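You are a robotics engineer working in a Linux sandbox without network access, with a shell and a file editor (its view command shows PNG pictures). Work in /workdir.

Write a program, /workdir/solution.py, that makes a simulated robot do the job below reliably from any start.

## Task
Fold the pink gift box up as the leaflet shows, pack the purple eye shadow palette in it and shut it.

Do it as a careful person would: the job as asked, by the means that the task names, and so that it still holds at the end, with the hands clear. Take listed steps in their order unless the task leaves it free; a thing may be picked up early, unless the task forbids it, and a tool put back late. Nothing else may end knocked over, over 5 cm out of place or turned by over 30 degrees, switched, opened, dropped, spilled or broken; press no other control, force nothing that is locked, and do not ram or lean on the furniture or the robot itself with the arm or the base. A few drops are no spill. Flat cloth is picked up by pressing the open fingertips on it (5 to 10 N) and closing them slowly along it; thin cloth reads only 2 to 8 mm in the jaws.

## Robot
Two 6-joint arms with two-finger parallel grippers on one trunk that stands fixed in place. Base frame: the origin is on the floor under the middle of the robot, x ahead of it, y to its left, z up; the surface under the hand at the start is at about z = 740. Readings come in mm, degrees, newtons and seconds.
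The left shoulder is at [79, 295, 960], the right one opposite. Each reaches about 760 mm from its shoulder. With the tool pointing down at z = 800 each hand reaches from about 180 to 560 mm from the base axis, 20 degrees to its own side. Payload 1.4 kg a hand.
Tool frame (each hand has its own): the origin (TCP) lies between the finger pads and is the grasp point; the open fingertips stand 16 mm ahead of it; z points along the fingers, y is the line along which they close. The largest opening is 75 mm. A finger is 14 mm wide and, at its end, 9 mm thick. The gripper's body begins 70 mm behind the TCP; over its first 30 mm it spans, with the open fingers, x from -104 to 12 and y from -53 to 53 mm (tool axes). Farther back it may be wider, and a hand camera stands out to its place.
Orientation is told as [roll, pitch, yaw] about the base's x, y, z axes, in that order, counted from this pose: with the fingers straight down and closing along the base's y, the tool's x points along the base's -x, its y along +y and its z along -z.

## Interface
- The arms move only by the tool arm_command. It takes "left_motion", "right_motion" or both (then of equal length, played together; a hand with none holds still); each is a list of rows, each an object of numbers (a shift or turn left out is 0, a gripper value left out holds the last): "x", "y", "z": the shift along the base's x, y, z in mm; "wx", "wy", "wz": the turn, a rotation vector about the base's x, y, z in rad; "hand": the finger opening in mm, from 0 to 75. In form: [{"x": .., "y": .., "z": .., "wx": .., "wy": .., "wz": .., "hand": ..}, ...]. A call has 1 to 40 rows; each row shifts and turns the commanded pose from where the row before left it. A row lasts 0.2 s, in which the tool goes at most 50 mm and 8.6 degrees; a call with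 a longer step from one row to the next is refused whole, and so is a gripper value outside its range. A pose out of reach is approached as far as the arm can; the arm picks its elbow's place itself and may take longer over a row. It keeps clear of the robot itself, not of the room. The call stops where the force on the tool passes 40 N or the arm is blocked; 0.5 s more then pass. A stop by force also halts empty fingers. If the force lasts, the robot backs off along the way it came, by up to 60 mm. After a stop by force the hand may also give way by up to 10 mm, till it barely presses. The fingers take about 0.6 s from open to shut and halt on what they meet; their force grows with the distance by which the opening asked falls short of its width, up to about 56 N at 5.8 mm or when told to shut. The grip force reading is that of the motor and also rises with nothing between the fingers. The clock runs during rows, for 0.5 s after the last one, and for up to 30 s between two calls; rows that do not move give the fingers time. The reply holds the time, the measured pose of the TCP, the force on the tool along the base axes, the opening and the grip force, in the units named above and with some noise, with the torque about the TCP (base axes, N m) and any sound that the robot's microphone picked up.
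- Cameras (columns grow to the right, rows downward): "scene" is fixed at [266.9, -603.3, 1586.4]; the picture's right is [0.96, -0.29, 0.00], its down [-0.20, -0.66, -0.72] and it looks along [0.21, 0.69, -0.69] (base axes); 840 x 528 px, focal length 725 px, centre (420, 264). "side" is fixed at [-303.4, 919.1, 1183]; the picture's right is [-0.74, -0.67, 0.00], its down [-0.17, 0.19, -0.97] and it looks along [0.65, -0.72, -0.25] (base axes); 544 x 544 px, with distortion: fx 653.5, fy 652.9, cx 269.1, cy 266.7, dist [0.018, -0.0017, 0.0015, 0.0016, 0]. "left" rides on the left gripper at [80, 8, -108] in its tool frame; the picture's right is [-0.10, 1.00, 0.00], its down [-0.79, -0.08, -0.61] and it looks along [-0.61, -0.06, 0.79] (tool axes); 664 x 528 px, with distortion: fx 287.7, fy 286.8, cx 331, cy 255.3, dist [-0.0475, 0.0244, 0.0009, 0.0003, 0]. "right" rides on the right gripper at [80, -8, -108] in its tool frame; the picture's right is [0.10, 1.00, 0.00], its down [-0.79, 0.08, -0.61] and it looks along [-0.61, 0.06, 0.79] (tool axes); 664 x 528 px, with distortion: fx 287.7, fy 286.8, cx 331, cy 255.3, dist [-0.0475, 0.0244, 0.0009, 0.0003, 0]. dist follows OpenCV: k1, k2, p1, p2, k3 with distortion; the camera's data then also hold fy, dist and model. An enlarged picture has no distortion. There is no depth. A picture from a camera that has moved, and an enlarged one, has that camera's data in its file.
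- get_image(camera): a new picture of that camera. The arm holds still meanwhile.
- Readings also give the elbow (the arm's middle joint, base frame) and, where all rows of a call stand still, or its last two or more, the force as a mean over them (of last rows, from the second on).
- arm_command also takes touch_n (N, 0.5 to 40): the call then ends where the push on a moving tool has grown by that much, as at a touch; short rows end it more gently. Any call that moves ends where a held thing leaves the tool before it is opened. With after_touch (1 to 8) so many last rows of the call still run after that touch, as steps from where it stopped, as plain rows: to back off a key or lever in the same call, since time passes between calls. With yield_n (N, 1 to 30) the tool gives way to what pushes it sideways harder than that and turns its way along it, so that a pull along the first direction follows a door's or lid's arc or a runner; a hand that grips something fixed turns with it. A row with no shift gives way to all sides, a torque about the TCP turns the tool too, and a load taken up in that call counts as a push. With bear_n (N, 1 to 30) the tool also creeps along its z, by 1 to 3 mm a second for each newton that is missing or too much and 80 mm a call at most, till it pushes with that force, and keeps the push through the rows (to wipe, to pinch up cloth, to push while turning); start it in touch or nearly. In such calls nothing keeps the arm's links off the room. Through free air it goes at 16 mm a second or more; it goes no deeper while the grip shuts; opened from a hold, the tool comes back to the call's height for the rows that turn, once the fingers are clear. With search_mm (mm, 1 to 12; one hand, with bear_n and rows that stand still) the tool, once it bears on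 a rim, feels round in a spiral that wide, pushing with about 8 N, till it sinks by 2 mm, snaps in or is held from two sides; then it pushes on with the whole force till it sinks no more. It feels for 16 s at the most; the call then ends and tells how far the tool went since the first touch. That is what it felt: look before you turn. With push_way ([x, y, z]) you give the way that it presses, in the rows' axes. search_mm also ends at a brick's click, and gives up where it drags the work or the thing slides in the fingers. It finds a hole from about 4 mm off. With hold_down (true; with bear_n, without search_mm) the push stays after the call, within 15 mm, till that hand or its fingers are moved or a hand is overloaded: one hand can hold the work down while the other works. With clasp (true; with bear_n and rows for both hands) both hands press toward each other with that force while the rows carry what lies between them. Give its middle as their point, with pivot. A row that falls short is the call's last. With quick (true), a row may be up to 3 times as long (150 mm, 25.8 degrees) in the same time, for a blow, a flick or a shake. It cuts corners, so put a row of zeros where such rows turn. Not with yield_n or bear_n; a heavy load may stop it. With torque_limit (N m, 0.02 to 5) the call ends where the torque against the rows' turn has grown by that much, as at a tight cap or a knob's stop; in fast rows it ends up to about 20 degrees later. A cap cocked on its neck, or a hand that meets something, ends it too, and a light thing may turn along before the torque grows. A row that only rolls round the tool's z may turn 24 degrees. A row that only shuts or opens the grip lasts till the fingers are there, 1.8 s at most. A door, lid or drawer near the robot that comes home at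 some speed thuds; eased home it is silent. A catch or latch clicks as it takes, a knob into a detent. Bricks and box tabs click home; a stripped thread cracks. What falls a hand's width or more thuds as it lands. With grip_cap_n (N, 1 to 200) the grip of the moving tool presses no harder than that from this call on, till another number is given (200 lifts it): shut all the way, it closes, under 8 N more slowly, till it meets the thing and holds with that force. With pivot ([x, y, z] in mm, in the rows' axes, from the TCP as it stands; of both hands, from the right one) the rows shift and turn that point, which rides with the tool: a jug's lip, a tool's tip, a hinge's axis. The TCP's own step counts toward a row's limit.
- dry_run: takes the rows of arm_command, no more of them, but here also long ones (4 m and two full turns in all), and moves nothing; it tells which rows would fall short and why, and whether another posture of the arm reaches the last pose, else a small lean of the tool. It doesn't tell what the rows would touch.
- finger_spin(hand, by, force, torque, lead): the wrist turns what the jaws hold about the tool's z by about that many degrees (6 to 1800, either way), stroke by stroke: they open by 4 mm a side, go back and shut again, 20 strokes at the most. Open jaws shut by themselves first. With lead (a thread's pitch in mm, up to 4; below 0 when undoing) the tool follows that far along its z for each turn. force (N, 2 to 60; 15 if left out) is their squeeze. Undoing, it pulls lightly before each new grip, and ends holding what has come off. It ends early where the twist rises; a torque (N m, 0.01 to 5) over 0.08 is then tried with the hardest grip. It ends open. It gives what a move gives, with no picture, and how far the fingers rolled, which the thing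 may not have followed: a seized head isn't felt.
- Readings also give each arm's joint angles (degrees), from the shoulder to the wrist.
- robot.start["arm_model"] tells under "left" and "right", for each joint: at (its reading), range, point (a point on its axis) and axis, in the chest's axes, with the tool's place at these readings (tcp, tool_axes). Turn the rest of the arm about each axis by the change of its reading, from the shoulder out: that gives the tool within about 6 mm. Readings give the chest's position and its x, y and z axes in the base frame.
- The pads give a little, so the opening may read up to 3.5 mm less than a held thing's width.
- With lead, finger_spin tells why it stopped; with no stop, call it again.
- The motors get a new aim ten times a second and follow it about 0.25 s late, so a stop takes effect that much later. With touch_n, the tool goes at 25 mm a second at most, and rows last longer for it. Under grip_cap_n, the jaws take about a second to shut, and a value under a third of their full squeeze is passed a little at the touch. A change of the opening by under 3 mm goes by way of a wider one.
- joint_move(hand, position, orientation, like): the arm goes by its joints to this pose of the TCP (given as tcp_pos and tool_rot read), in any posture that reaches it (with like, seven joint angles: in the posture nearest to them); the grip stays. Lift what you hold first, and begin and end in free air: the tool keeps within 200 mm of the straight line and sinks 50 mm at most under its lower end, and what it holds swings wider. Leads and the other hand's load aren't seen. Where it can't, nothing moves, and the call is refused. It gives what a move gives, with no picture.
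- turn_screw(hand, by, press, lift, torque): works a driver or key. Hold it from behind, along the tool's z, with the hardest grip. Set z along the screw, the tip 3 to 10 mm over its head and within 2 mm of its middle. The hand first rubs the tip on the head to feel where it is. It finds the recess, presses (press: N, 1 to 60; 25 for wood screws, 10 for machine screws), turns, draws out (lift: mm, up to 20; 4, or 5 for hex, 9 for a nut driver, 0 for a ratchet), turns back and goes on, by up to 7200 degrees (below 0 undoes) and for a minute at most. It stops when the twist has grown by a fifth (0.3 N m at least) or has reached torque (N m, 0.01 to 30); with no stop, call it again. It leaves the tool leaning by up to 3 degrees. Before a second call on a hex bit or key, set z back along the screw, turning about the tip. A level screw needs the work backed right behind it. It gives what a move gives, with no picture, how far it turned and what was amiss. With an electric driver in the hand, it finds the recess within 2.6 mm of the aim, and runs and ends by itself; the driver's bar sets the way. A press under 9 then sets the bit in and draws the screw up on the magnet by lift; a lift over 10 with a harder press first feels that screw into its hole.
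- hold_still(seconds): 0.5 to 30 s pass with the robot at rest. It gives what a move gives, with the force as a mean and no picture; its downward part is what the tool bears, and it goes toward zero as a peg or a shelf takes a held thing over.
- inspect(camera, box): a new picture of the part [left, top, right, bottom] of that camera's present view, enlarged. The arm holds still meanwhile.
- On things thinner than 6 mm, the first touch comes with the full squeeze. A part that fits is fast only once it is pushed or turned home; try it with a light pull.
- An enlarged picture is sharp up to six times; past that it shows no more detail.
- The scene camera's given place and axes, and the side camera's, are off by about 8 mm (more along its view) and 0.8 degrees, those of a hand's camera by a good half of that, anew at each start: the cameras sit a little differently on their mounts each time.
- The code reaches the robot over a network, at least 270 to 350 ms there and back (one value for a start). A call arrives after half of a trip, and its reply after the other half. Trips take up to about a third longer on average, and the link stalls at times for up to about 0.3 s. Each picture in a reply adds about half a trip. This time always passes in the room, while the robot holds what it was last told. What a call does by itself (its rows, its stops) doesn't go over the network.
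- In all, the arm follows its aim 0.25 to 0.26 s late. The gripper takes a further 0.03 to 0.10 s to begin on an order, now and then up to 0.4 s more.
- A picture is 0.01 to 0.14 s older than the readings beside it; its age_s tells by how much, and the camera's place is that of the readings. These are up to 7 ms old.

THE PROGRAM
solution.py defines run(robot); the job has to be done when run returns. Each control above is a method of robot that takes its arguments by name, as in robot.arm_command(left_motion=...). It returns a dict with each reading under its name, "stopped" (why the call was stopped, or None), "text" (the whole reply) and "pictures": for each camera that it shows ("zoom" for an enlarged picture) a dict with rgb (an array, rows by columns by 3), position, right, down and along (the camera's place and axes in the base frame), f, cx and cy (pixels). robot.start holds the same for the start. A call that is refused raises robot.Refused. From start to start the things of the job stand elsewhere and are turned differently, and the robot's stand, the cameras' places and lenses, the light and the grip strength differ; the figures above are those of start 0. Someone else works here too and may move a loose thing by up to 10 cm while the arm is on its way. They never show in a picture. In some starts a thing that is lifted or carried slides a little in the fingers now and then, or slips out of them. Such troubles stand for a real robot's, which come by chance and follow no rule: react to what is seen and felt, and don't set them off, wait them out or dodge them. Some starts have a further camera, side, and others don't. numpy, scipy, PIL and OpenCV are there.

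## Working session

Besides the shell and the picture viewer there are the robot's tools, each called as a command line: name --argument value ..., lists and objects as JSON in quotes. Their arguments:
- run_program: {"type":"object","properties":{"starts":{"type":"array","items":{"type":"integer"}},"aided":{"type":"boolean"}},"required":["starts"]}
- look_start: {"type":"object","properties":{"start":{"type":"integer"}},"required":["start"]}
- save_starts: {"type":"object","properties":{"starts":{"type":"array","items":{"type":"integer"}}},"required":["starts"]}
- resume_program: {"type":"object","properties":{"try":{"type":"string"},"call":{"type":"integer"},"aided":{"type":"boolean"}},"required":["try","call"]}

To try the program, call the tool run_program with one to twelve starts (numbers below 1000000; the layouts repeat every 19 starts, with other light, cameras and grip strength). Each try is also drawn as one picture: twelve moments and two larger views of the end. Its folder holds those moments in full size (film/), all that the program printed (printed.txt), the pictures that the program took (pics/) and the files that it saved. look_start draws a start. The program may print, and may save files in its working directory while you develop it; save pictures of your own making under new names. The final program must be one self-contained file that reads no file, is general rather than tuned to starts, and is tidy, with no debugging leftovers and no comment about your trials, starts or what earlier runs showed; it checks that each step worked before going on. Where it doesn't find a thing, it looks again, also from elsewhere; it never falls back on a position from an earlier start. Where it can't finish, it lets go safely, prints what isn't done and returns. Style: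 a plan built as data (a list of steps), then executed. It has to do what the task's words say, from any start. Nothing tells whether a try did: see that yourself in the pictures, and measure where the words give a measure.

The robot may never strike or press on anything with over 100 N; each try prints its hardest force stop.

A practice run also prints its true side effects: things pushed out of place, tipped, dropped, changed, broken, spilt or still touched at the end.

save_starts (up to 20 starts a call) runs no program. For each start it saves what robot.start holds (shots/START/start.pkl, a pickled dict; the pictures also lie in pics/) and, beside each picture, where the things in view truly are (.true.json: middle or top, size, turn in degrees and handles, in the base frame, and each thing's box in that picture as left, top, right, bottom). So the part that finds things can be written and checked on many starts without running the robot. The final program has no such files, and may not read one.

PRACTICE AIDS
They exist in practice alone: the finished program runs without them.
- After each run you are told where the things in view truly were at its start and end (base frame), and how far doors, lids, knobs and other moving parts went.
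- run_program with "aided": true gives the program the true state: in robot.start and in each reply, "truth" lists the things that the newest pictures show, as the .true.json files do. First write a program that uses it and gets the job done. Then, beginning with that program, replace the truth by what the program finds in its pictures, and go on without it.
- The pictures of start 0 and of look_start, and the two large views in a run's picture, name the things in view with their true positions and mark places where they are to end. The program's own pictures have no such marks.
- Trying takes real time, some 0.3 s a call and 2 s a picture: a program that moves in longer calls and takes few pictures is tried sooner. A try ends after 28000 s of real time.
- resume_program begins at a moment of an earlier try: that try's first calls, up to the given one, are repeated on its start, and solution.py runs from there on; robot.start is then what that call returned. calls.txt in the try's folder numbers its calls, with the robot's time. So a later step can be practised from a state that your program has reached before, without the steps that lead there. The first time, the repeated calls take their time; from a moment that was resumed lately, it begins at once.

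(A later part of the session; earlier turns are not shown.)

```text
truly, at the end (base frame, mm): pink gift box middle [365.0, 36.0, 741.0], turned -2.0 degrees; purple eye shadow palette middle [365.0, 37.0, 752.0], turned 178.0 degrees; pink gift box inside top [365.0, 38.0, 743.0], turned -2.0 degrees; folded lilac t-shirt middle [419.0, -384.0, 769.0], turned -89.0 degrees; folded lilac t-shirt middle [436.0, -379.0, 749.0], turned -91.0 degrees; pink gift box back wall middle [367.0, 94.0, 763.0], turned to 87.1 degrees (shut 90.0, open 0.0); pink gift box left back ear middle [314.0, 91.0, 763.0], turned to 89.3 degrees (shut 90.0, open 0.0); pink gift box right back ear middle [419.0, 88.0, 763.0], turned to 89.3 degrees (shut 90.0, open 0.0); pink gift box wall top middle [363.0, -17.0, 785.0], turned to 90.0 degrees (shut 90.0, open 0.0); pink gift box lid middle [365.0, 43.0, 783.0], turned to 94.0 degrees (shut 90.0, open 0.0); pink gift box front wall middle [363.0, -21.0, 763.0], turned to 89.3 degrees (shut 90.0, open 0.0); pink gift box left front ear middle [314.0, -16.0, 763.0], turned to 89.5 degrees (shut 90.0, open 0.0); pink gift box inner wall middle [363.0, -14.0, 763.0], turned to 89.1 degrees (shut 90.0, open 0.0); pink gift box lid flap middle [364.0, -9.0, 765.0], turned to 85.5 degrees (shut 90.0, open 0.0); pink gift box left lid wing middle [294.0, 43.0, 768.0], turned to 92.0 degrees (shut 90.0, open 0.0); pink gift box right front ear middle [413.0, -19.0, 763.0], turned to 89.5 degrees (shut 90.0, open 0.0)
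truly, parts that move: pink gift box wall top turns from 90 (shut) to 0 (open) degrees: -0 at the start, -0.1 to 97.6 on the way, 90 at the end; pink gift box front wall turns from 90 (shut) to 0 (open) degrees: -0 at the start, -1.4 to 91.6 on the way, 89.3 at the end; pink gift box inner wall turns from 90 (shut) to 0 (open) degrees: 0 at the start, 0 to 109.6 on the way, 89.1 at the end; pink gift box right front ear turns from 90 (shut) to 0 (open) degrees: -0 at the start, -6.3 to 132.8 on the way, 89.5 at the end; pink gift box right side turns from 90 (shut) to 0 (open) degrees: -0 at the start, -0 to 137.4 on the way, 89.4 at the end; pink gift box left front ear turns from 90 (shut) to 0 (open) degrees: -0 at the start, -6.9 to 134.1 on the way, 89.5 at the end; pink gift box right back ear turns from 90 (shut) to 0 (open) degrees: 0 at the start, -6.3 to 152.7 on the way, 89.3 at the end; pink gift box left side turns from 90 (shut) to 0 (open) degrees: -0 at the start, -0 to 137.7 on the way, 89.4 at the end
pack the palette: the fingers do not hold the palette
The box is folded, the palette is in it and the lid is shut.

start 205: the program ran to its end; ended at 1547 s after 525 calls; force stops 2, the hardest at 40 N; side effects: none; picture: runs/059_start205/film.png
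truly, at the start (base frame, mm): pink gift box middle [429.0, 185.0, 741.0], turned 82.0 degrees; purple eye shadow palette middle [258.0, -57.0, 749.0], turned 150.0 degrees; pink gift box inside top [428.0, 186.0, 743.0], turned 82.0 degrees; pink gift box right lid wing middle [289.0, 294.0, 741.0], turned to 0.0 degrees (shut 90.0, open 0.0); pink gift box right back ear middle [366.0, 293.0, 741.0], turned to 0.0 degrees (shut 90.0, open 0.0); pink gift box right side middle [443.0, 283.0, 741.0], turned to -0.0 degrees (shut 90.0, open 0.0); pink gift box left back ear middle [339.0, 99.0, 741.0], turned to 0.0 degrees (shut 90.0, open 0.0); pink gift box left lid wing middle [265.0, 120.0, 741.0], turned to 0.0 degrees (shut 90.0, open 0.0); pink gift box lid middle [279.0, 207.0, 741.0], turned to -0.0 degrees (shut 90.0, open 0.0); pink gift box back wall middle [352.0, 196.0, 741.0], turned to -0.0 degrees (shut 90.0, open 0.0); pink gift box lid flap middle [212.0, 216.0, 741.0], turned to 0.0 degrees (shut 90.0, open 0.0); pink gift box left side middle [415.0, 88.0, 741.0], turned to -0.0 degrees (shut 90.0, open 0.0); pink gift box right front ear middle [523.0, 271.0, 741.0], turned to -0.0 degrees (shut 90.0, open 0.0); pink gift box left front ear middle [495.0, 77.0, 741.0], turned to -0.0 degrees (shut 90.0, open 0.0); pink gift box front wall middle [507.0, 174.0, 741.0], turned to -0.0 degrees (shut 90.0, open 0.0); pink gift box wall top middle [531.0, 171.0, 741.0], turned to -0.0 degrees (shut 90.0, open 0.0)
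truly, at the end (base frame, mm): pink gift box middle [374.0, 45.0, 741.0], turned -4.0 degrees; purple eye shadow palette middle [367.0, 45.0, 752.0], turned 177.0 degrees; pink gift box inside top [374.0, 47.0, 743.0], turned -4.0 degrees; folded lilac t-shirt middle [369.0, -334.0, 769.0], turned -89.0 degrees; folded lilac t-shirt middle [386.0, -329.0, 749.0], turned -91.0 degrees; pink gift box left back ear middle [325.0, 102.0, 763.0], turned to 89.4 degrees (shut 90.0, open 0.0); pink gift box back wall middle [377.0, 103.0, 763.0], turned to 87.2 degrees (shut 90.0, open 0.0); pink gift box right back ear middle [429.0, 95.0, 763.0], turned to 89.4 degrees (shut 90.0, open 0.0); pink gift box wall top middle [370.0, -8.0, 785.0], turned to 89.4 degrees (shut 90.0, open 0.0); pink gift box lid middle [374.0, 52.0, 783.0], turned to 94.2 degrees (shut 90.0, open 0.0); pink gift box left lid wing middle [303.0, 54.0, 768.0], turned to 93.0 degrees (shut 90.0, open 0.0); pink gift box front wall middle [370.0, -12.0, 763.0], turned to 89.3 degrees (shut 90.0, open 0.0); pink gift box left front ear middle [321.0, -5.0, 763.0], turned to 89.5 degrees (shut 90.0, open 0.0); pink gift box inner wall middle [370.0, -5.0, 763.0], turned to 89.7 degrees (shut 90.0, open 0.0); pink gift box left side middle [297.0, 50.0, 763.0], turned to 89.4 degrees (shut 90.0, open 0.0); pink gift box lid flap middle [371.0, 0.0, 765.0], turned to 85.3 degrees (shut 90.0, open 0.0)
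truly, parts that move: pink gift box right lid wing turns from 90 (shut) to 0 (open) degrees: 0 at the start, 0 to 157.8 on the way, 93.3 at the end; pink gift box right back ear turns from 90 (shut) to 0 (open) degrees: 0 at the start, -7.5 to 151.7 on the way, 89.4 at the end; pink gift box right side turns from 90 (shut) to 0 (open) degrees: -0 at the start, -0 to 138.2 on the way, 89.4 at the end; pink gift box left back ear turns from 90 (shut) to 0 (open) degrees: 0 at the start, -4.1 to 154.3 on the way, 89.4 at the end; pink gift box left lid wing turns from 90 (shut) to 0 (open) degrees: 0 at the start, 0 to 157.7 on the way, 93 at the end; pink gift box lid turns from 90 (shut) to 0 (open) degrees: -0 at the start, -0.1 to 94.3 on the way, 94.2 at the end; pink gift box back wall turns from 90 (shut) to 0 (open) degrees: -0 at the start, -1.1 to 90.6 on the way, 87.2 at the end; pink gift box lid flap turns from 90 (shut) to 0 (open) degrees: 0 at the start, 0 to 139.9 on the way, 85.3 at the end
shut the lid: a move was stopped
The box is folded, the palette is in it and the lid is shut.

start 206: the program ran to its end; ended at 1621 s after 570 calls; force stops 3, the hardest at 40 N; side effects: none; picture: runs/059_start206/film.png
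truly, at the start (base frame, mm): pink gift box middle [382.0, 210.0, 741.0], turned -126.0 degrees; purple eye shadow palette middle [445.0, -50.0, 749.0], turned -145.0 degrees; pink gift box inside top [384.0, 209.0, 743.0], turned -126.0 degrees; folded lilac t-shirt middle [419.0, -334.0, 769.0], turned -89.0 degrees; pink gift box left front ear middle [374.0, 337.0, 741.0], turned to -0.0 degrees (shut 90.0, open 0.0); pink gift box inner wall middle [279.0, 285.0, 741.0], turned to 0.0 degrees (shut 90.0, open 0.0); pink gift box wall top middle [299.0, 271.0, 741.0], turned to -0.0 degrees (shut 90.0, open 0.0); pink gift box front wall middle [319.0, 256.0, 741.0], turned to -0.0 degrees (shut 90.0, open 0.0); folded lilac t-shirt middle [436.0, -329.0, 749.0], turned -91.0 degrees; pink gift box left side middle [440.0, 290.0, 741.0], turned to -0.0 degrees (shut 90.0, open 0.0); pink gift box right front ear middle [260.0, 178.0, 741.0], turned to -0.0 degrees (shut 90.0, open 0.0); pink gift box left back ear middle [503.0, 245.0, 741.0], turned to 0.0 degrees (shut 90.0, open 0.0); pink gift box right side middle [325.0, 131.0, 741.0], turned to -0.0 degrees (shut 90.0, open 0.0); pink gift box back wall middle [446.0, 165.0, 741.0], turned to -0.0 degrees (shut 90.0, open 0.0); pink gift box right back ear middle [388.0, 86.0, 741.0], turned to 0.0 degrees (shut 90.0, open 0.0); pink gift box left lid wing middle [558.0, 192.0, 741.0], turned to 0.0 degrees (shut 90.0, open 0.0)
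truly, at the end (base frame, mm): pink gift box middle [381.0, 33.0, 741.0], turned 1.0 degrees; purple eye shadow palette middle [376.0, 33.0, 752.0], turned -179.0 degrees; pink gift box inside top [381.0, 35.0, 743.0], turned 1.0 degrees; folded lilac t-shirt middle [419.0, -334.0, 769.0], turned -89.0 degrees; folded lilac t-shirt middle [436.0, -329.0, 749.0], turned -91.0 degrees; pink gift box back wall middle [380.0, 91.0, 763.0], turned to 87.1 degrees (shut 90.0, open 0.0); pink gift box left back ear middle [328.0, 86.0, 763.0], turned to 89.4 degrees (shut 90.0, open 0.0); pink gift box wall top middle [382.0, -21.0, 785.0], turned to 88.4 degrees (shut 90.0, open 0.0); pink gift box right back ear middle [433.0, 87.0, 763.0], turned to 89.3 degrees (shut 90.0, open 0.0); pink gift box left front ear middle [333.0, -21.0, 763.0], turned to 89.5 degrees (shut 90.0, open 0.0); pink gift box front wall middle [382.0, -24.0, 763.0], turned to 89.3 degrees (shut 90.0, open 0.0); pink gift box lid middle [381.0, 40.0, 784.0], turned to 93.6 degrees (shut 90.0, open 0.0); pink gift box inner wall middle [382.0, -17.0, 763.0], turned to 90.7 degrees (shut 90.0, open 0.0); pink gift box lid flap middle [382.0, -12.0, 766.0], turned to 85.9 degrees (shut 90.0, open 0.0); pink gift box right front ear middle [432.0, -20.0, 763.0], turned to 89.5 degrees (shut 90.0, open 0.0); pink gift box left lid wing middle [309.0, 37.0, 768.0], turned to 88.9 degrees (shut 90.0, open 0.0)
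truly, parts that move: pink gift box left front ear turns from 90 (shut) to 0 (open) degrees: -0 at the start, -8.1 to 134.9 on the way, 89.5 at the end; pink gift box inner wall turns from 90 (shut) to 0 (open) degrees: 0 at the start, 0 to 110.4 on the way, 90.7 at the end; pink gift box wall top turns from 90 (shut) to 0 (open) degrees: -0 at the start, -0.3 to 97.2 on the way, 88.4 at the end; pink gift box front wall turns from 90 (shut) to 0 (open) degrees: -0 at the start, -1.4 to 91.3 on the way, 89.3 at the end; pink gift box left side turns from 90 (shut) to 0 (open) degrees: -0 at the start, -0 to 138.3 on the way, 89.3 at the end; pink gift box right front ear turns from 90 (shut) to 0 (open) degrees: -0 at the start, -6.4 to 132.7 on the way, 89.5 at the end; pink gift box left back ear turns from 90 (shut) to 0 (open) degrees: 0 at the start, -8.1 to 154.4 on the way, 89.4 at the end; pink gift box right side turns from 90 (shut) to 0 (open) degrees: -0 at the start, -0 to 137.5 on the way, 89.3 at the end
The box is folded, the palette is in it and the lid is shut.

start 207: the program ran to its end; ended at 1535 s after 525 calls; force stops 1, the hardest at 40 N; side effects: none; picture: runs/059_start207/film.png
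truly, at the start (base frame, mm): pink gift box middle [513.0, 175.0, 741.0], turned -70.0 degrees; purple eye shadow palette middle [409.0, -126.0, 749.0], turned -148.0 degrees; pink gift box inside top [515.0, 176.0, 743.0], turned -70.0 degrees; pink gift box left front ear middle [404.0, 240.0, 741.0], turned to -0.0 degrees (shut 90.0, open 0.0); pink gift box inner wall middle [393.0, 132.0, 741.0], turned to 0.0 degrees (shut 90.0, open 0.0); pink gift box wall top middle [416.0, 140.0, 741.0], turned to -0.0 degrees (shut 90.0, open 0.0); pink gift box front wall middle [439.0, 149.0, 741.0], turned to -0.0 degrees (shut 90.0, open 0.0); pink gift box left side middle [480.0, 268.0, 741.0], turned to -0.0 degrees (shut 90.0, open 0.0); pink gift box right front ear middle [470.0, 56.0, 741.0], turned to -0.0 degrees (shut 90.0, open 0.0); folded lilac t-shirt middle [519.0, -384.0, 769.0], turned -89.0 degrees; pink gift box left back ear middle [553.0, 293.0, 741.0], turned to 0.0 degrees (shut 90.0, open 0.0); folded lilac t-shirt middle [536.0, -379.0, 749.0], turned -91.0 degrees; pink gift box right side middle [546.0, 83.0, 741.0], turned to -0.0 degrees (shut 90.0, open 0.0); pink gift box back wall middle [587.0, 202.0, 741.0], turned to -0.0 degrees (shut 90.0, open 0.0); pink gift box right back ear middle [619.0, 109.0, 741.0], turned to 0.0 degrees (shut 90.0, open 0.0); pink gift box left lid wing middle [628.0, 309.0, 741.0], turned to 0.0 degrees (shut 90.0, open 0.0)
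truly, at the end (base frame, mm): pink gift box middle [373.0, 38.0, 741.0], turned 2.0 degrees; purple eye shadow palette middle [367.0, 38.0, 752.0], turned -178.0 degrees; pink gift box inside top [373.0, 40.0, 743.0], turned 2.0 degrees; folded lilac t-shirt middle [519.0, -384.0, 769.0], turned -89.0 degrees; pink gift box back wall middle [371.0, 96.0, 763.0], turned to 87.2 degrees (shut 90.0, open 0.0); pink gift box left back ear middle [319.0, 90.0, 763.0], turned to 89.4 degrees (shut 90.0, open 0.0); pink gift box wall top middle [375.0, -15.0, 785.0], turned to 87.9 degrees (shut 90.0, open 0.0); pink gift box right back ear middle [423.0, 94.0, 763.0], turned to 89.4 degrees (shut 90.0, open 0.0); folded lilac t-shirt middle [536.0, -379.0, 749.0], turned -91.0 degrees; pink gift box front wall middle [375.0, -18.0, 763.0], turned to 89.3 degrees (shut 90.0, open 0.0); pink gift box left front ear middle [325.0, -17.0, 763.0], turned to 89.5 degrees (shut 90.0, open 0.0); pink gift box inner wall middle [375.0, -11.0, 764.0], turned to 91.2 degrees (shut 90.0, open 0.0); pink gift box lid flap middle [374.0, -7.0, 765.0], turned to 85.3 degrees (shut 90.0, open 0.0); pink gift box lid middle [373.0, 46.0, 783.0], turned to 94.2 degrees (shut 90.0, open 0.0); pink gift box right front ear middle [424.0, -13.0, 763.0], turned to 89.5 degrees (shut 90.0, open 0.0); pink gift box left lid wing middle [302.0, 41.0, 768.0], turned to 93.1 degrees (shut 90.0, open 0.0)
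truly, parts that move: pink gift box left front ear turns from 90 (shut) to 0 (open) degrees: -0 at the start, -9.7 to 134.1 on the way, 89.5 at the end; pink gift box inner wall turns from 90 (shut) to 0 (open) degrees: 0 at the start, -0.1 to 108.4 on the way, 91.2 at the end; pink gift box wall top turns from 90 (shut) to 0 (open) degrees: -0 at the start, -0.2 to 96.9 on the way, 87.9 at the end; pink gift box front wall turns from 90 (shut) to 0 (open) degrees: -0 at the start, -0.5 to 90.6 on the way, 89.3 at the end; pink gift box left side turns from 90 (shut) to 0 (open) degrees: -0 at the start, -0 to 139 on the way, 89.4 at the end; pink gift box right front ear turns from 90 (shut) to 0 (open) degrees: -0 at the start, -6.3 to 134.3 on the way, 89.5 at the end; pink gift box left back ear turns from 90 (shut) to 0 (open) degrees: 0 at the start, -9.7 to 155.2 on the way, 89.4 at the end; pink gift box right side turns from 90 (shut) to 0 (open) degrees: -0 at the start, -0 to 137.4 on the way, 89.4 at the end
fold the first side up: a move was stopped
The box is folded, the palette is in it and the lid is shut.

start 208: the program ran to its end; ended at 1632 s after 571 calls; force stops 2, the hardest at 40 N; side effects: none; picture: runs/059_start208/film.png
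truly, at the start (base frame, mm): pink gift box middle [462.0, 74.0, 741.0], turned 104.0 degrees; purple eye shadow palette middle [426.0, -235.0, 749.0], turned -69.0 degrees; pink gift box inside top [460.0, 73.0, 743.0], turned 104.0 degrees; pink gift box left lid wing middle [333.0, -48.0, 741.0], turned to 0.0 degrees (shut 90.0, open 0.0); pink gift box right lid wing middle [292.0, 122.0, 741.0], turned to 0.0 degrees (shut 90.0, open 0.0); pink gift box right back ear middle [363.0, 150.0, 741.0], turned to 0.0 degrees (shut 90.0, open 0.0); pink gift box lid middle [315.0, 38.0, 741.0], turned to -0.0 degrees (shut 90.0, open 0.0); pink gift box left back ear middle [410.0, -40.0, 741.0], turned to 0.0 degrees (shut 90.0, open 0.0); pink gift box back wall middle [386.0, 55.0, 741.0], turned to -0.0 degrees (shut 90.0, open 0.0); pink gift box lid flap middle [248.0, 21.0, 741.0], turned to 0.0 degrees (shut 90.0, open 0.0); pink gift box right side middle [438.0, 169.0, 741.0], turned to -0.0 degrees (shut 90.0, open 0.0); pink gift box left side middle [485.0, -21.0, 741.0], turned to -0.0 degrees (shut 90.0, open 0.0); pink gift box right front ear middle [516.0, 188.0, 741.0], turned to -0.0 degrees (shut 90.0, open 0.0); pink gift box front wall middle [538.0, 93.0, 741.0], turned to -0.0 degrees (shut 90.0, open 0.0); pink gift box wall top middle [562.0, 99.0, 741.0], turned to -0.0 degrees (shut 90.0, open 0.0); pink gift box left front ear middle [563.0, -2.0, 741.0], turned to -0.0 degrees (shut 90.0, open 0.0)
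truly, at the end (base frame, mm): pink gift box middle [366.0, 38.0, 741.0], turned 0.0 degrees; purple eye shadow palette middle [363.0, 37.0, 752.0], turned -179.0 degrees; pink gift box inside top [366.0, 40.0, 743.0], turned 0.0 degrees; lilac t-shirt middle [447.0, 498.0, 788.0]; white washing basket middle [425.0, 490.0, 785.0], turned 180.0 degrees; pink gift box back wall middle [365.0, 96.0, 763.0], turned to 87.0 degrees (shut 90.0, open 0.0); folded lilac t-shirt middle [369.0, -484.0, 769.0], turned -89.0 degrees; pink gift box left back ear middle [313.0, 91.0, 763.0], turned to 89.3 degrees (shut 90.0, open 0.0); pink gift box wall top middle [366.0, -16.0, 785.0], turned to 88.7 degrees (shut 90.0, open 0.0); pink gift box right back ear middle [418.0, 92.0, 763.0], turned to 89.3 degrees (shut 90.0, open 0.0); folded lilac t-shirt middle [386.0, -479.0, 749.0], turned -91.0 degrees; pink gift box left front ear middle [316.0, -16.0, 763.0], turned to 89.5 degrees (shut 90.0, open 0.0); pink gift box front wall middle [366.0, -19.0, 763.0], turned to 89.3 degrees (shut 90.0, open 0.0); pink gift box lid middle [366.0, 45.0, 784.0], turned to 93.0 degrees (shut 90.0, open 0.0); pink gift box inner wall middle [366.0, -12.0, 763.0], turned to 90.4 degrees (shut 90.0, open 0.0); pink gift box lid flap middle [366.0, -7.0, 767.0], turned to 86.4 degrees (shut 90.0, open 0.0)
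truly, parts that move: pink gift box left lid wing turns from 90 (shut) to 0 (open) degrees: 0 at the start, 0 to 156.6 on the way, 92 at the end; pink gift box right lid wing turns from 90 (shut) to 0 (open) degrees: 0 at the start, 0 to 153.9 on the way, 90.5 at the end; pink gift box right back ear turns from 90 (shut) to 0 (open) degrees: 0 at the start, -3.4 to 152.3 on the way, 89.3 at the end; pink gift box lid turns from 90 (shut) to 0 (open) degrees: -0 at the start, -0.3 to 93.4 on the way, 93 at the end; pink gift box left back ear turns from 90 (shut) to 0 (open) degrees: 0 at the start, -8.1 to 154.8 on the way, 89.3 at the end; pink gift box back wall turns from 90 (shut) to 0 (open) degrees: -0 at the start, -0.5 to 90.6 on the way, 87 at the end; pink gift box lid flap turns from 90 (shut) to 0 (open) degrees: 0 at the start, 0 to 141.6 on the way, 86.4 at the end; pink gift box right side turns from 90 (shut) to 0 (open) degrees: -0 at the start, -0 to 136 on the way, 89.2 at the end
The box is folded, the palette is in it and the lid is shut.

start 209: the program ran to its end; ended at 1480 s after 513 calls; force stops 4, the hardest at 40 N; side effects: none; picture: runs/059_start209/film.png
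truly, at the start (base frame, mm): pink gift box middle [512.0, 181.0, 741.0], turned 116.0 degrees; purple eye shadow palette middle [484.0, -55.0, 749.0], turned 96.0 degrees; pink gift box inside top [511.0, 180.0, 743.0], turned 116.0 degrees; pink gift box right back ear middle [399.0, 234.0, 741.0], turned to 0.0 degrees (shut 90.0, open 0.0); pink gift box right lid wing middle [336.0, 191.0, 741.0], turned to 0.0 degrees (shut 90.0, open 0.0); pink gift box right side middle [469.0, 269.0, 741.0], turned to -0.0 degrees (shut 90.0, open 0.0); pink gift box back wall middle [442.0, 146.0, 741.0], turned to -0.0 degrees (shut 90.0, open 0.0); pink gift box lid middle [377.0, 114.0, 741.0], turned to -0.0 degrees (shut 90.0, open 0.0); folded lilac t-shirt middle [469.0, -334.0, 769.0], turned -89.0 degrees; pink gift box lid flap middle [315.0, 84.0, 741.0], turned to 0.0 degrees (shut 90.0, open 0.0); pink gift box right front ear middle [541.0, 304.0, 741.0], turned to -0.0 degrees (shut 90.0, open 0.0); folded lilac t-shirt middle [486.0, -329.0, 749.0], turned -91.0 degrees; pink gift box front wall middle [582.0, 216.0, 741.0], turned to -0.0 degrees (shut 90.0, open 0.0); pink gift box left lid wing middle [413.0, 34.0, 741.0], turned to 0.0 degrees (shut 90.0, open 0.0); pink gift box left back ear middle [486.0, 59.0, 741.0], turned to 0.0 degrees (shut 90.0, open 0.0); pink gift box wall top middle [605.0, 227.0, 741.0], turned to -0.0 degrees (shut 90.0, open 0.0)
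truly, at the end (base frame, mm): pink gift box middle [374.0, 35.0, 741.0], turned -5.0 degrees; purple eye shadow palette middle [371.0, 35.0, 752.0], turned -5.0 degrees; pink gift box inside top [374.0, 36.0, 743.0], turned -5.0 degrees; folded lilac t-shirt middle [469.0, -334.0, 769.0], turned -89.0 degrees; folded lilac t-shirt middle [486.0, -329.0, 749.0], turned -91.0 degrees; pink gift box left back ear middle [326.0, 92.0, 763.0], turned to 89.4 degrees (shut 90.0, open 0.0); pink gift box back wall middle [379.0, 92.0, 763.0], turned to 87.2 degrees (shut 90.0, open 0.0); pink gift box wall top middle [369.0, -19.0, 785.0], turned to 89.6 degrees (shut 90.0, open 0.0); pink gift box right back ear middle [430.0, 83.0, 763.0], turned to 89.4 degrees (shut 90.0, open 0.0); pink gift box front wall middle [369.0, -22.0, 763.0], turned to 89.3 degrees (shut 90.0, open 0.0); pink gift box left front ear middle [320.0, -14.0, 763.0], turned to 89.5 degrees (shut 90.0, open 0.0); pink gift box inner wall middle [369.0, -15.0, 763.0], turned to 89.4 degrees (shut 90.0, open 0.0); pink gift box lid middle [374.0, 42.0, 783.0], turned to 94.4 degrees (shut 90.0, open 0.0); pink gift box lid flap middle [370.0, -10.0, 765.0], turned to 85.1 degrees (shut 90.0, open 0.0); pink gift box right front ear middle [418.0, -23.0, 763.0], turned to 89.5 degrees (shut 90.0, open 0.0); pink gift box left lid wing middle [303.0, 46.0, 767.0], turned to 93.0 degrees (shut 90.0, open 0.0)
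truly, parts that move: pink gift box right back ear turns from 90 (shut) to 0 (open) degrees: 0 at the start, -7.4 to 153 on the way, 89.4 at the end; pink gift box right lid wing turns from 90 (shut) to 0 (open) degrees: 0 at the start, 0 to 161.2 on the way, 95.4 at the end; pink gift box right side turns from 90 (shut) to 0 (open) degrees: -0 at the start, -0 to 138 on the way, 89.4 at the end; pink gift box back wall turns from 90 (shut) to 0 (open) degrees: -0 at the start, -1.1 to 90.6 on the way, 87.2 at the end; pink gift box lid turns from 90 (shut) to 0 (open) degrees: -0 at the start, -0.3 to 94.5 on the way, 94.4 at the end; pink gift box lid flap turns from 90 (shut) to 0 (open) degrees: 0 at the start, 0 to 140 on the way, 85.1 at the end; pink gift box right front ear turns from 90 (shut) to 0 (open) degrees: -0 at the start, -7.4 to 132.4 on the way, 89.5 at the end; pink gift box front wall turns from 90 (shut) to 0 (open) degrees: -0 at the start, -1.5 to 91.1 on the way, 89.3 at the end
crease the top of the front wall: a move was stopped
The box is folded, the palette is in it and the lid is shut.

start 210: the program ran to its end; ended at 2131 s after 773 calls; force stops 0; side effects: none; picture: runs/059_start210/film.png
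truly, at the start (base frame, mm): pink gift box middle [472.0, 84.0, 741.0], turned -2.0 degrees; purple eye shadow palette middle [620.0, -92.0, 749.0], turned -170.0 degrees; pink gift box inside top [472.0, 85.0, 743.0], turned -2.0 degrees; pink gift box left back ear middle [378.0, 165.0, 741.0], turned to 0.0 degrees (shut 90.0, open 0.0); pink gift box left side middle [374.0, 88.0, 741.0], turned to -0.0 degrees (shut 90.0, open 0.0); pink gift box left lid wing middle [391.0, 241.0, 741.0], turned to 0.0 degrees (shut 90.0, open 0.0); pink gift box left front ear middle [371.0, 7.0, 741.0], turned to -0.0 degrees (shut 90.0, open 0.0); pink gift box back wall middle [475.0, 162.0, 741.0], turned to -0.0 degrees (shut 90.0, open 0.0); pink gift box lid middle [478.0, 235.0, 741.0], turned to -0.0 degrees (shut 90.0, open 0.0); pink gift box inner wall middle [467.0, -44.0, 741.0], turned to 0.0 degrees (shut 90.0, open 0.0); pink gift box lid flap middle [481.0, 303.0, 741.0], turned to 0.0 degrees (shut 90.0, open 0.0); pink gift box wall top middle [468.0, -20.0, 741.0], turned to -0.0 degrees (shut 90.0, open 0.0); pink gift box front wall middle [469.0, 5.0, 741.0], turned to -0.0 degrees (shut 90.0, open 0.0); pink gift box right back ear middle [573.0, 157.0, 741.0], turned to 0.0 degrees (shut 90.0, open 0.0); pink gift box right lid wing middle [566.0, 234.0, 741.0], turned to 0.0 degrees (shut 90.0, open 0.0); folded lilac t-shirt middle [519.0, -334.0, 769.0], turned -89.0 degrees
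truly, at the end (base frame, mm): pink gift box middle [369.0, 40.0, 741.0], turned -1.0 degrees; purple eye shadow palette middle [364.0, 39.0, 752.0], turned -2.0 degrees; pink gift box inside top [369.0, 42.0, 743.0], turned -1.0 degrees; folded lilac t-shirt middle [519.0, -334.0, 769.0], turned -89.0 degrees; pink gift box back wall middle [370.0, 98.0, 763.0], turned to 87.1 degrees (shut 90.0, open 0.0); pink gift box left back ear middle [318.0, 95.0, 763.0], turned to 89.3 degrees (shut 90.0, open 0.0); folded lilac t-shirt middle [536.0, -329.0, 749.0], turned -91.0 degrees; pink gift box wall top middle [368.0, -13.0, 785.0], turned to 87.5 degrees (shut 90.0, open 0.0); pink gift box right back ear middle [422.0, 92.0, 763.0], turned to 89.4 degrees (shut 90.0, open 0.0); pink gift box front wall middle [368.0, -17.0, 763.0], turned to 89.3 degrees (shut 90.0, open 0.0); pink gift box left front ear middle [318.0, -12.0, 763.0], turned to 89.5 degrees (shut 90.0, open 0.0); pink gift box lid middle [369.0, 47.0, 784.0], turned to 93.6 degrees (shut 90.0, open 0.0); pink gift box inner wall middle [368.0, -10.0, 764.0], turned to 91.6 degrees (shut 90.0, open 0.0); pink gift box lid flap middle [368.0, -5.0, 766.0], turned to 85.9 degrees (shut 90.0, open 0.0); pink gift box right front ear middle [417.0, -14.0, 763.0], turned to 89.5 degrees (shut 90.0, open 0.0); pink gift box left lid wing middle [298.0, 46.0, 768.0], turned to 94.3 degrees (shut 90.0, open 0.0)
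truly, parts that move: pink gift box left back ear turns from 90 (shut) to 0 (open) degrees: 0 at the start, -8 to 155.7 on the way, 89.3 at the end; pink gift box left side turns from 90 (shut) to 0 (open) degrees: -0 at the start, -0 to 138.2 on the way, 89.3 at the end; pink gift box left lid wing turns from 90 (shut) to 0 (open) degrees: 0 at the start, 0 to 159.6 on the way, 94.3 at the end; pink gift box left front ear turns from 90 (shut) to 0 (open) degrees: -0 at the start, -8.1 to 133.8 on the way, 89.5 at the end; pink gift box back wall turns from 90 (shut) to 0 (open) degrees: -0 at the start, -1.1 to 90.6 on the way, 87.1 at the end; pink gift box lid turns from 90 (shut) to 0 (open) degrees: -0 at the start, -0.5 to 93.8 on the way, 93.6 at the end; pink gift box inner wall turns from 90 (shut) to 0 (open) degrees: 0 at the start, 0 to 110.5 on the way, 91.6 at the end; pink gift box lid flap turns from 90 (shut) to 0 (open) degrees: 0 at the start, 0 to 140.1 on the way, 85.9 at the end
roll the front wall over the ears and click it home: a move was stopped
roll the front wall over the ears and click it home: a move was stopped
The box is folded, the palette is in it and the lid is shut.
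```

```bash
cd /workdir && ls runs/059_start210 runs/059_start210/film | head -50 && ls start0/pics pics | head -60
```

```text
runs/059_start210:
calls.txt
film
film.png
pics
printed.txt
solution.py

runs/059_start210/film:
00_0s.png
01_36s.png
02_89s.png
03_192s.png
04_305s.png
05_483s.png
06_680s.png
07_838s.png
08_1045s.png
09_1443s.png
10_1787s.png
11_2131s.png
pics:
m108.png

start0/pics:
000_left.json
000_left.png
000_right.json
000_right.png
000_scene.json
000_scene.png
000_side.json
000_side.png
```

View /workdir/runs/059_start210/film.png

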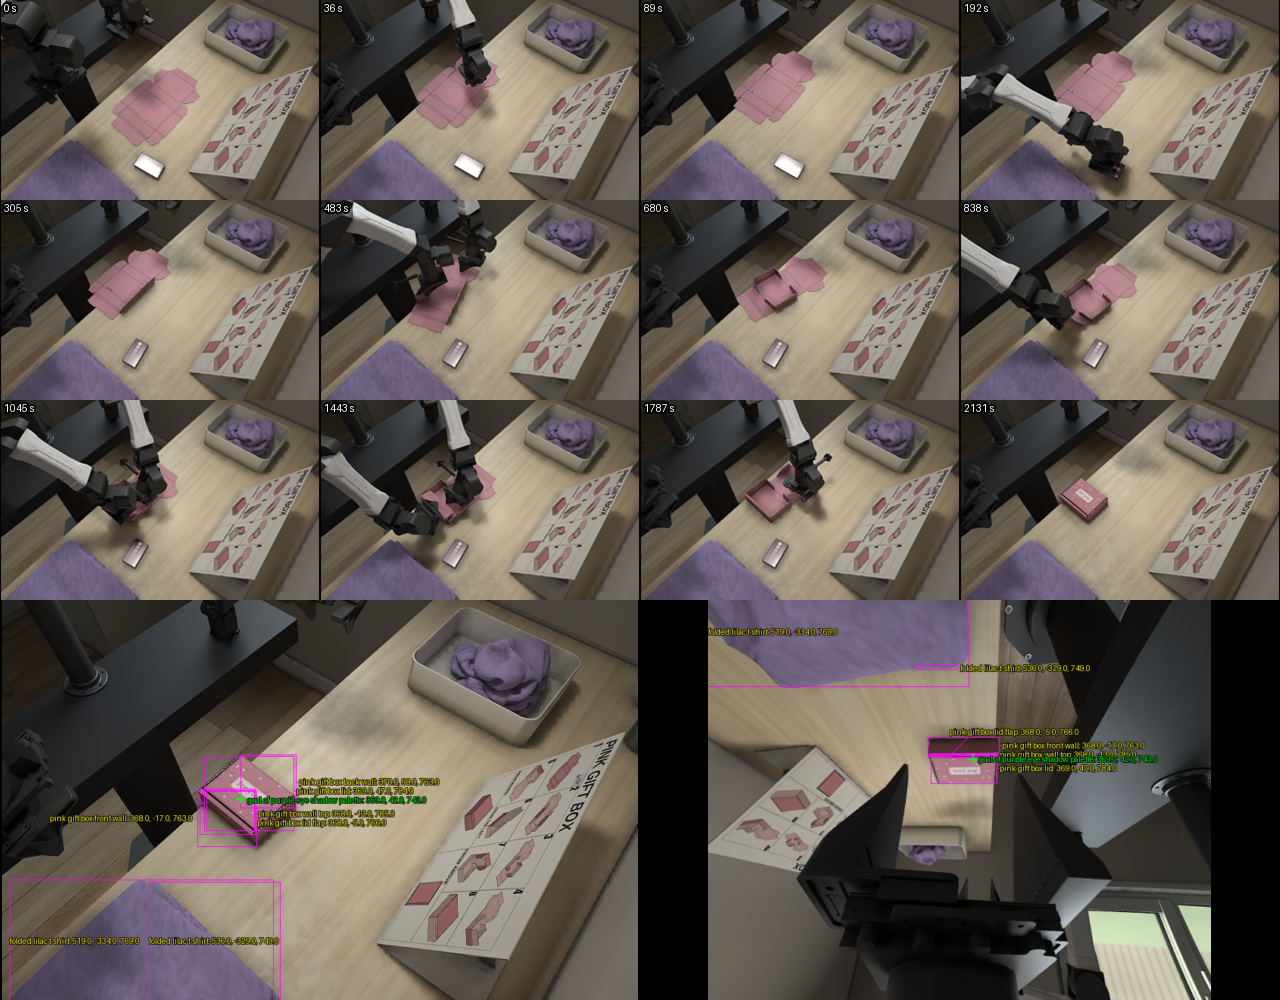

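```bash
cd /workdir && ls runs | head -80 | tr '\n' ' '; ls runs/002*/pics runs/001*/pics 2>/dev/null | head -40
```

```text
002_start0 003_start1 004_start9 005_start7 006_start7 007_start14 007_start5 008_start7 009_start7 010_start7 011_start7 012_start7 013_start7 014_start7 015_start7 016_start7 017_start7 018_start7 019_start7 020_start7 021_start7 022_start7 023_start7 024_start7 025_start7 026_start7 027_start7 028_start7 029_start7 030_start7 031_start7 032_start7 033_start7 034_start7 035_start7 036_start7 037_start7 038_start7 039_start7 040_start7 041_start7 042_start7 043_start1 043_start10 043_start14 043_start5 044_start0 044_start3 044_start5 044_start6 044_start7 044_start8 045_start5 046_start19 046_start20 046_start22 046_start24 046_start25 046_start26 046_start27 046_start34 047_start38 047_start39 047_start40 047_start42 047_start44 047_start47 047_start50 047_start54 048_start44 049_start44 050_start58 050_start60 050_start62 050_start64 050_start65 050_start67 050_start68 050_start70 050_start71 runs/002_start0/pics:
001_zoom.png
002_zoom.png
003_zoom.png
004_zoom.png
006_zoom.png
008_zoom.png
```

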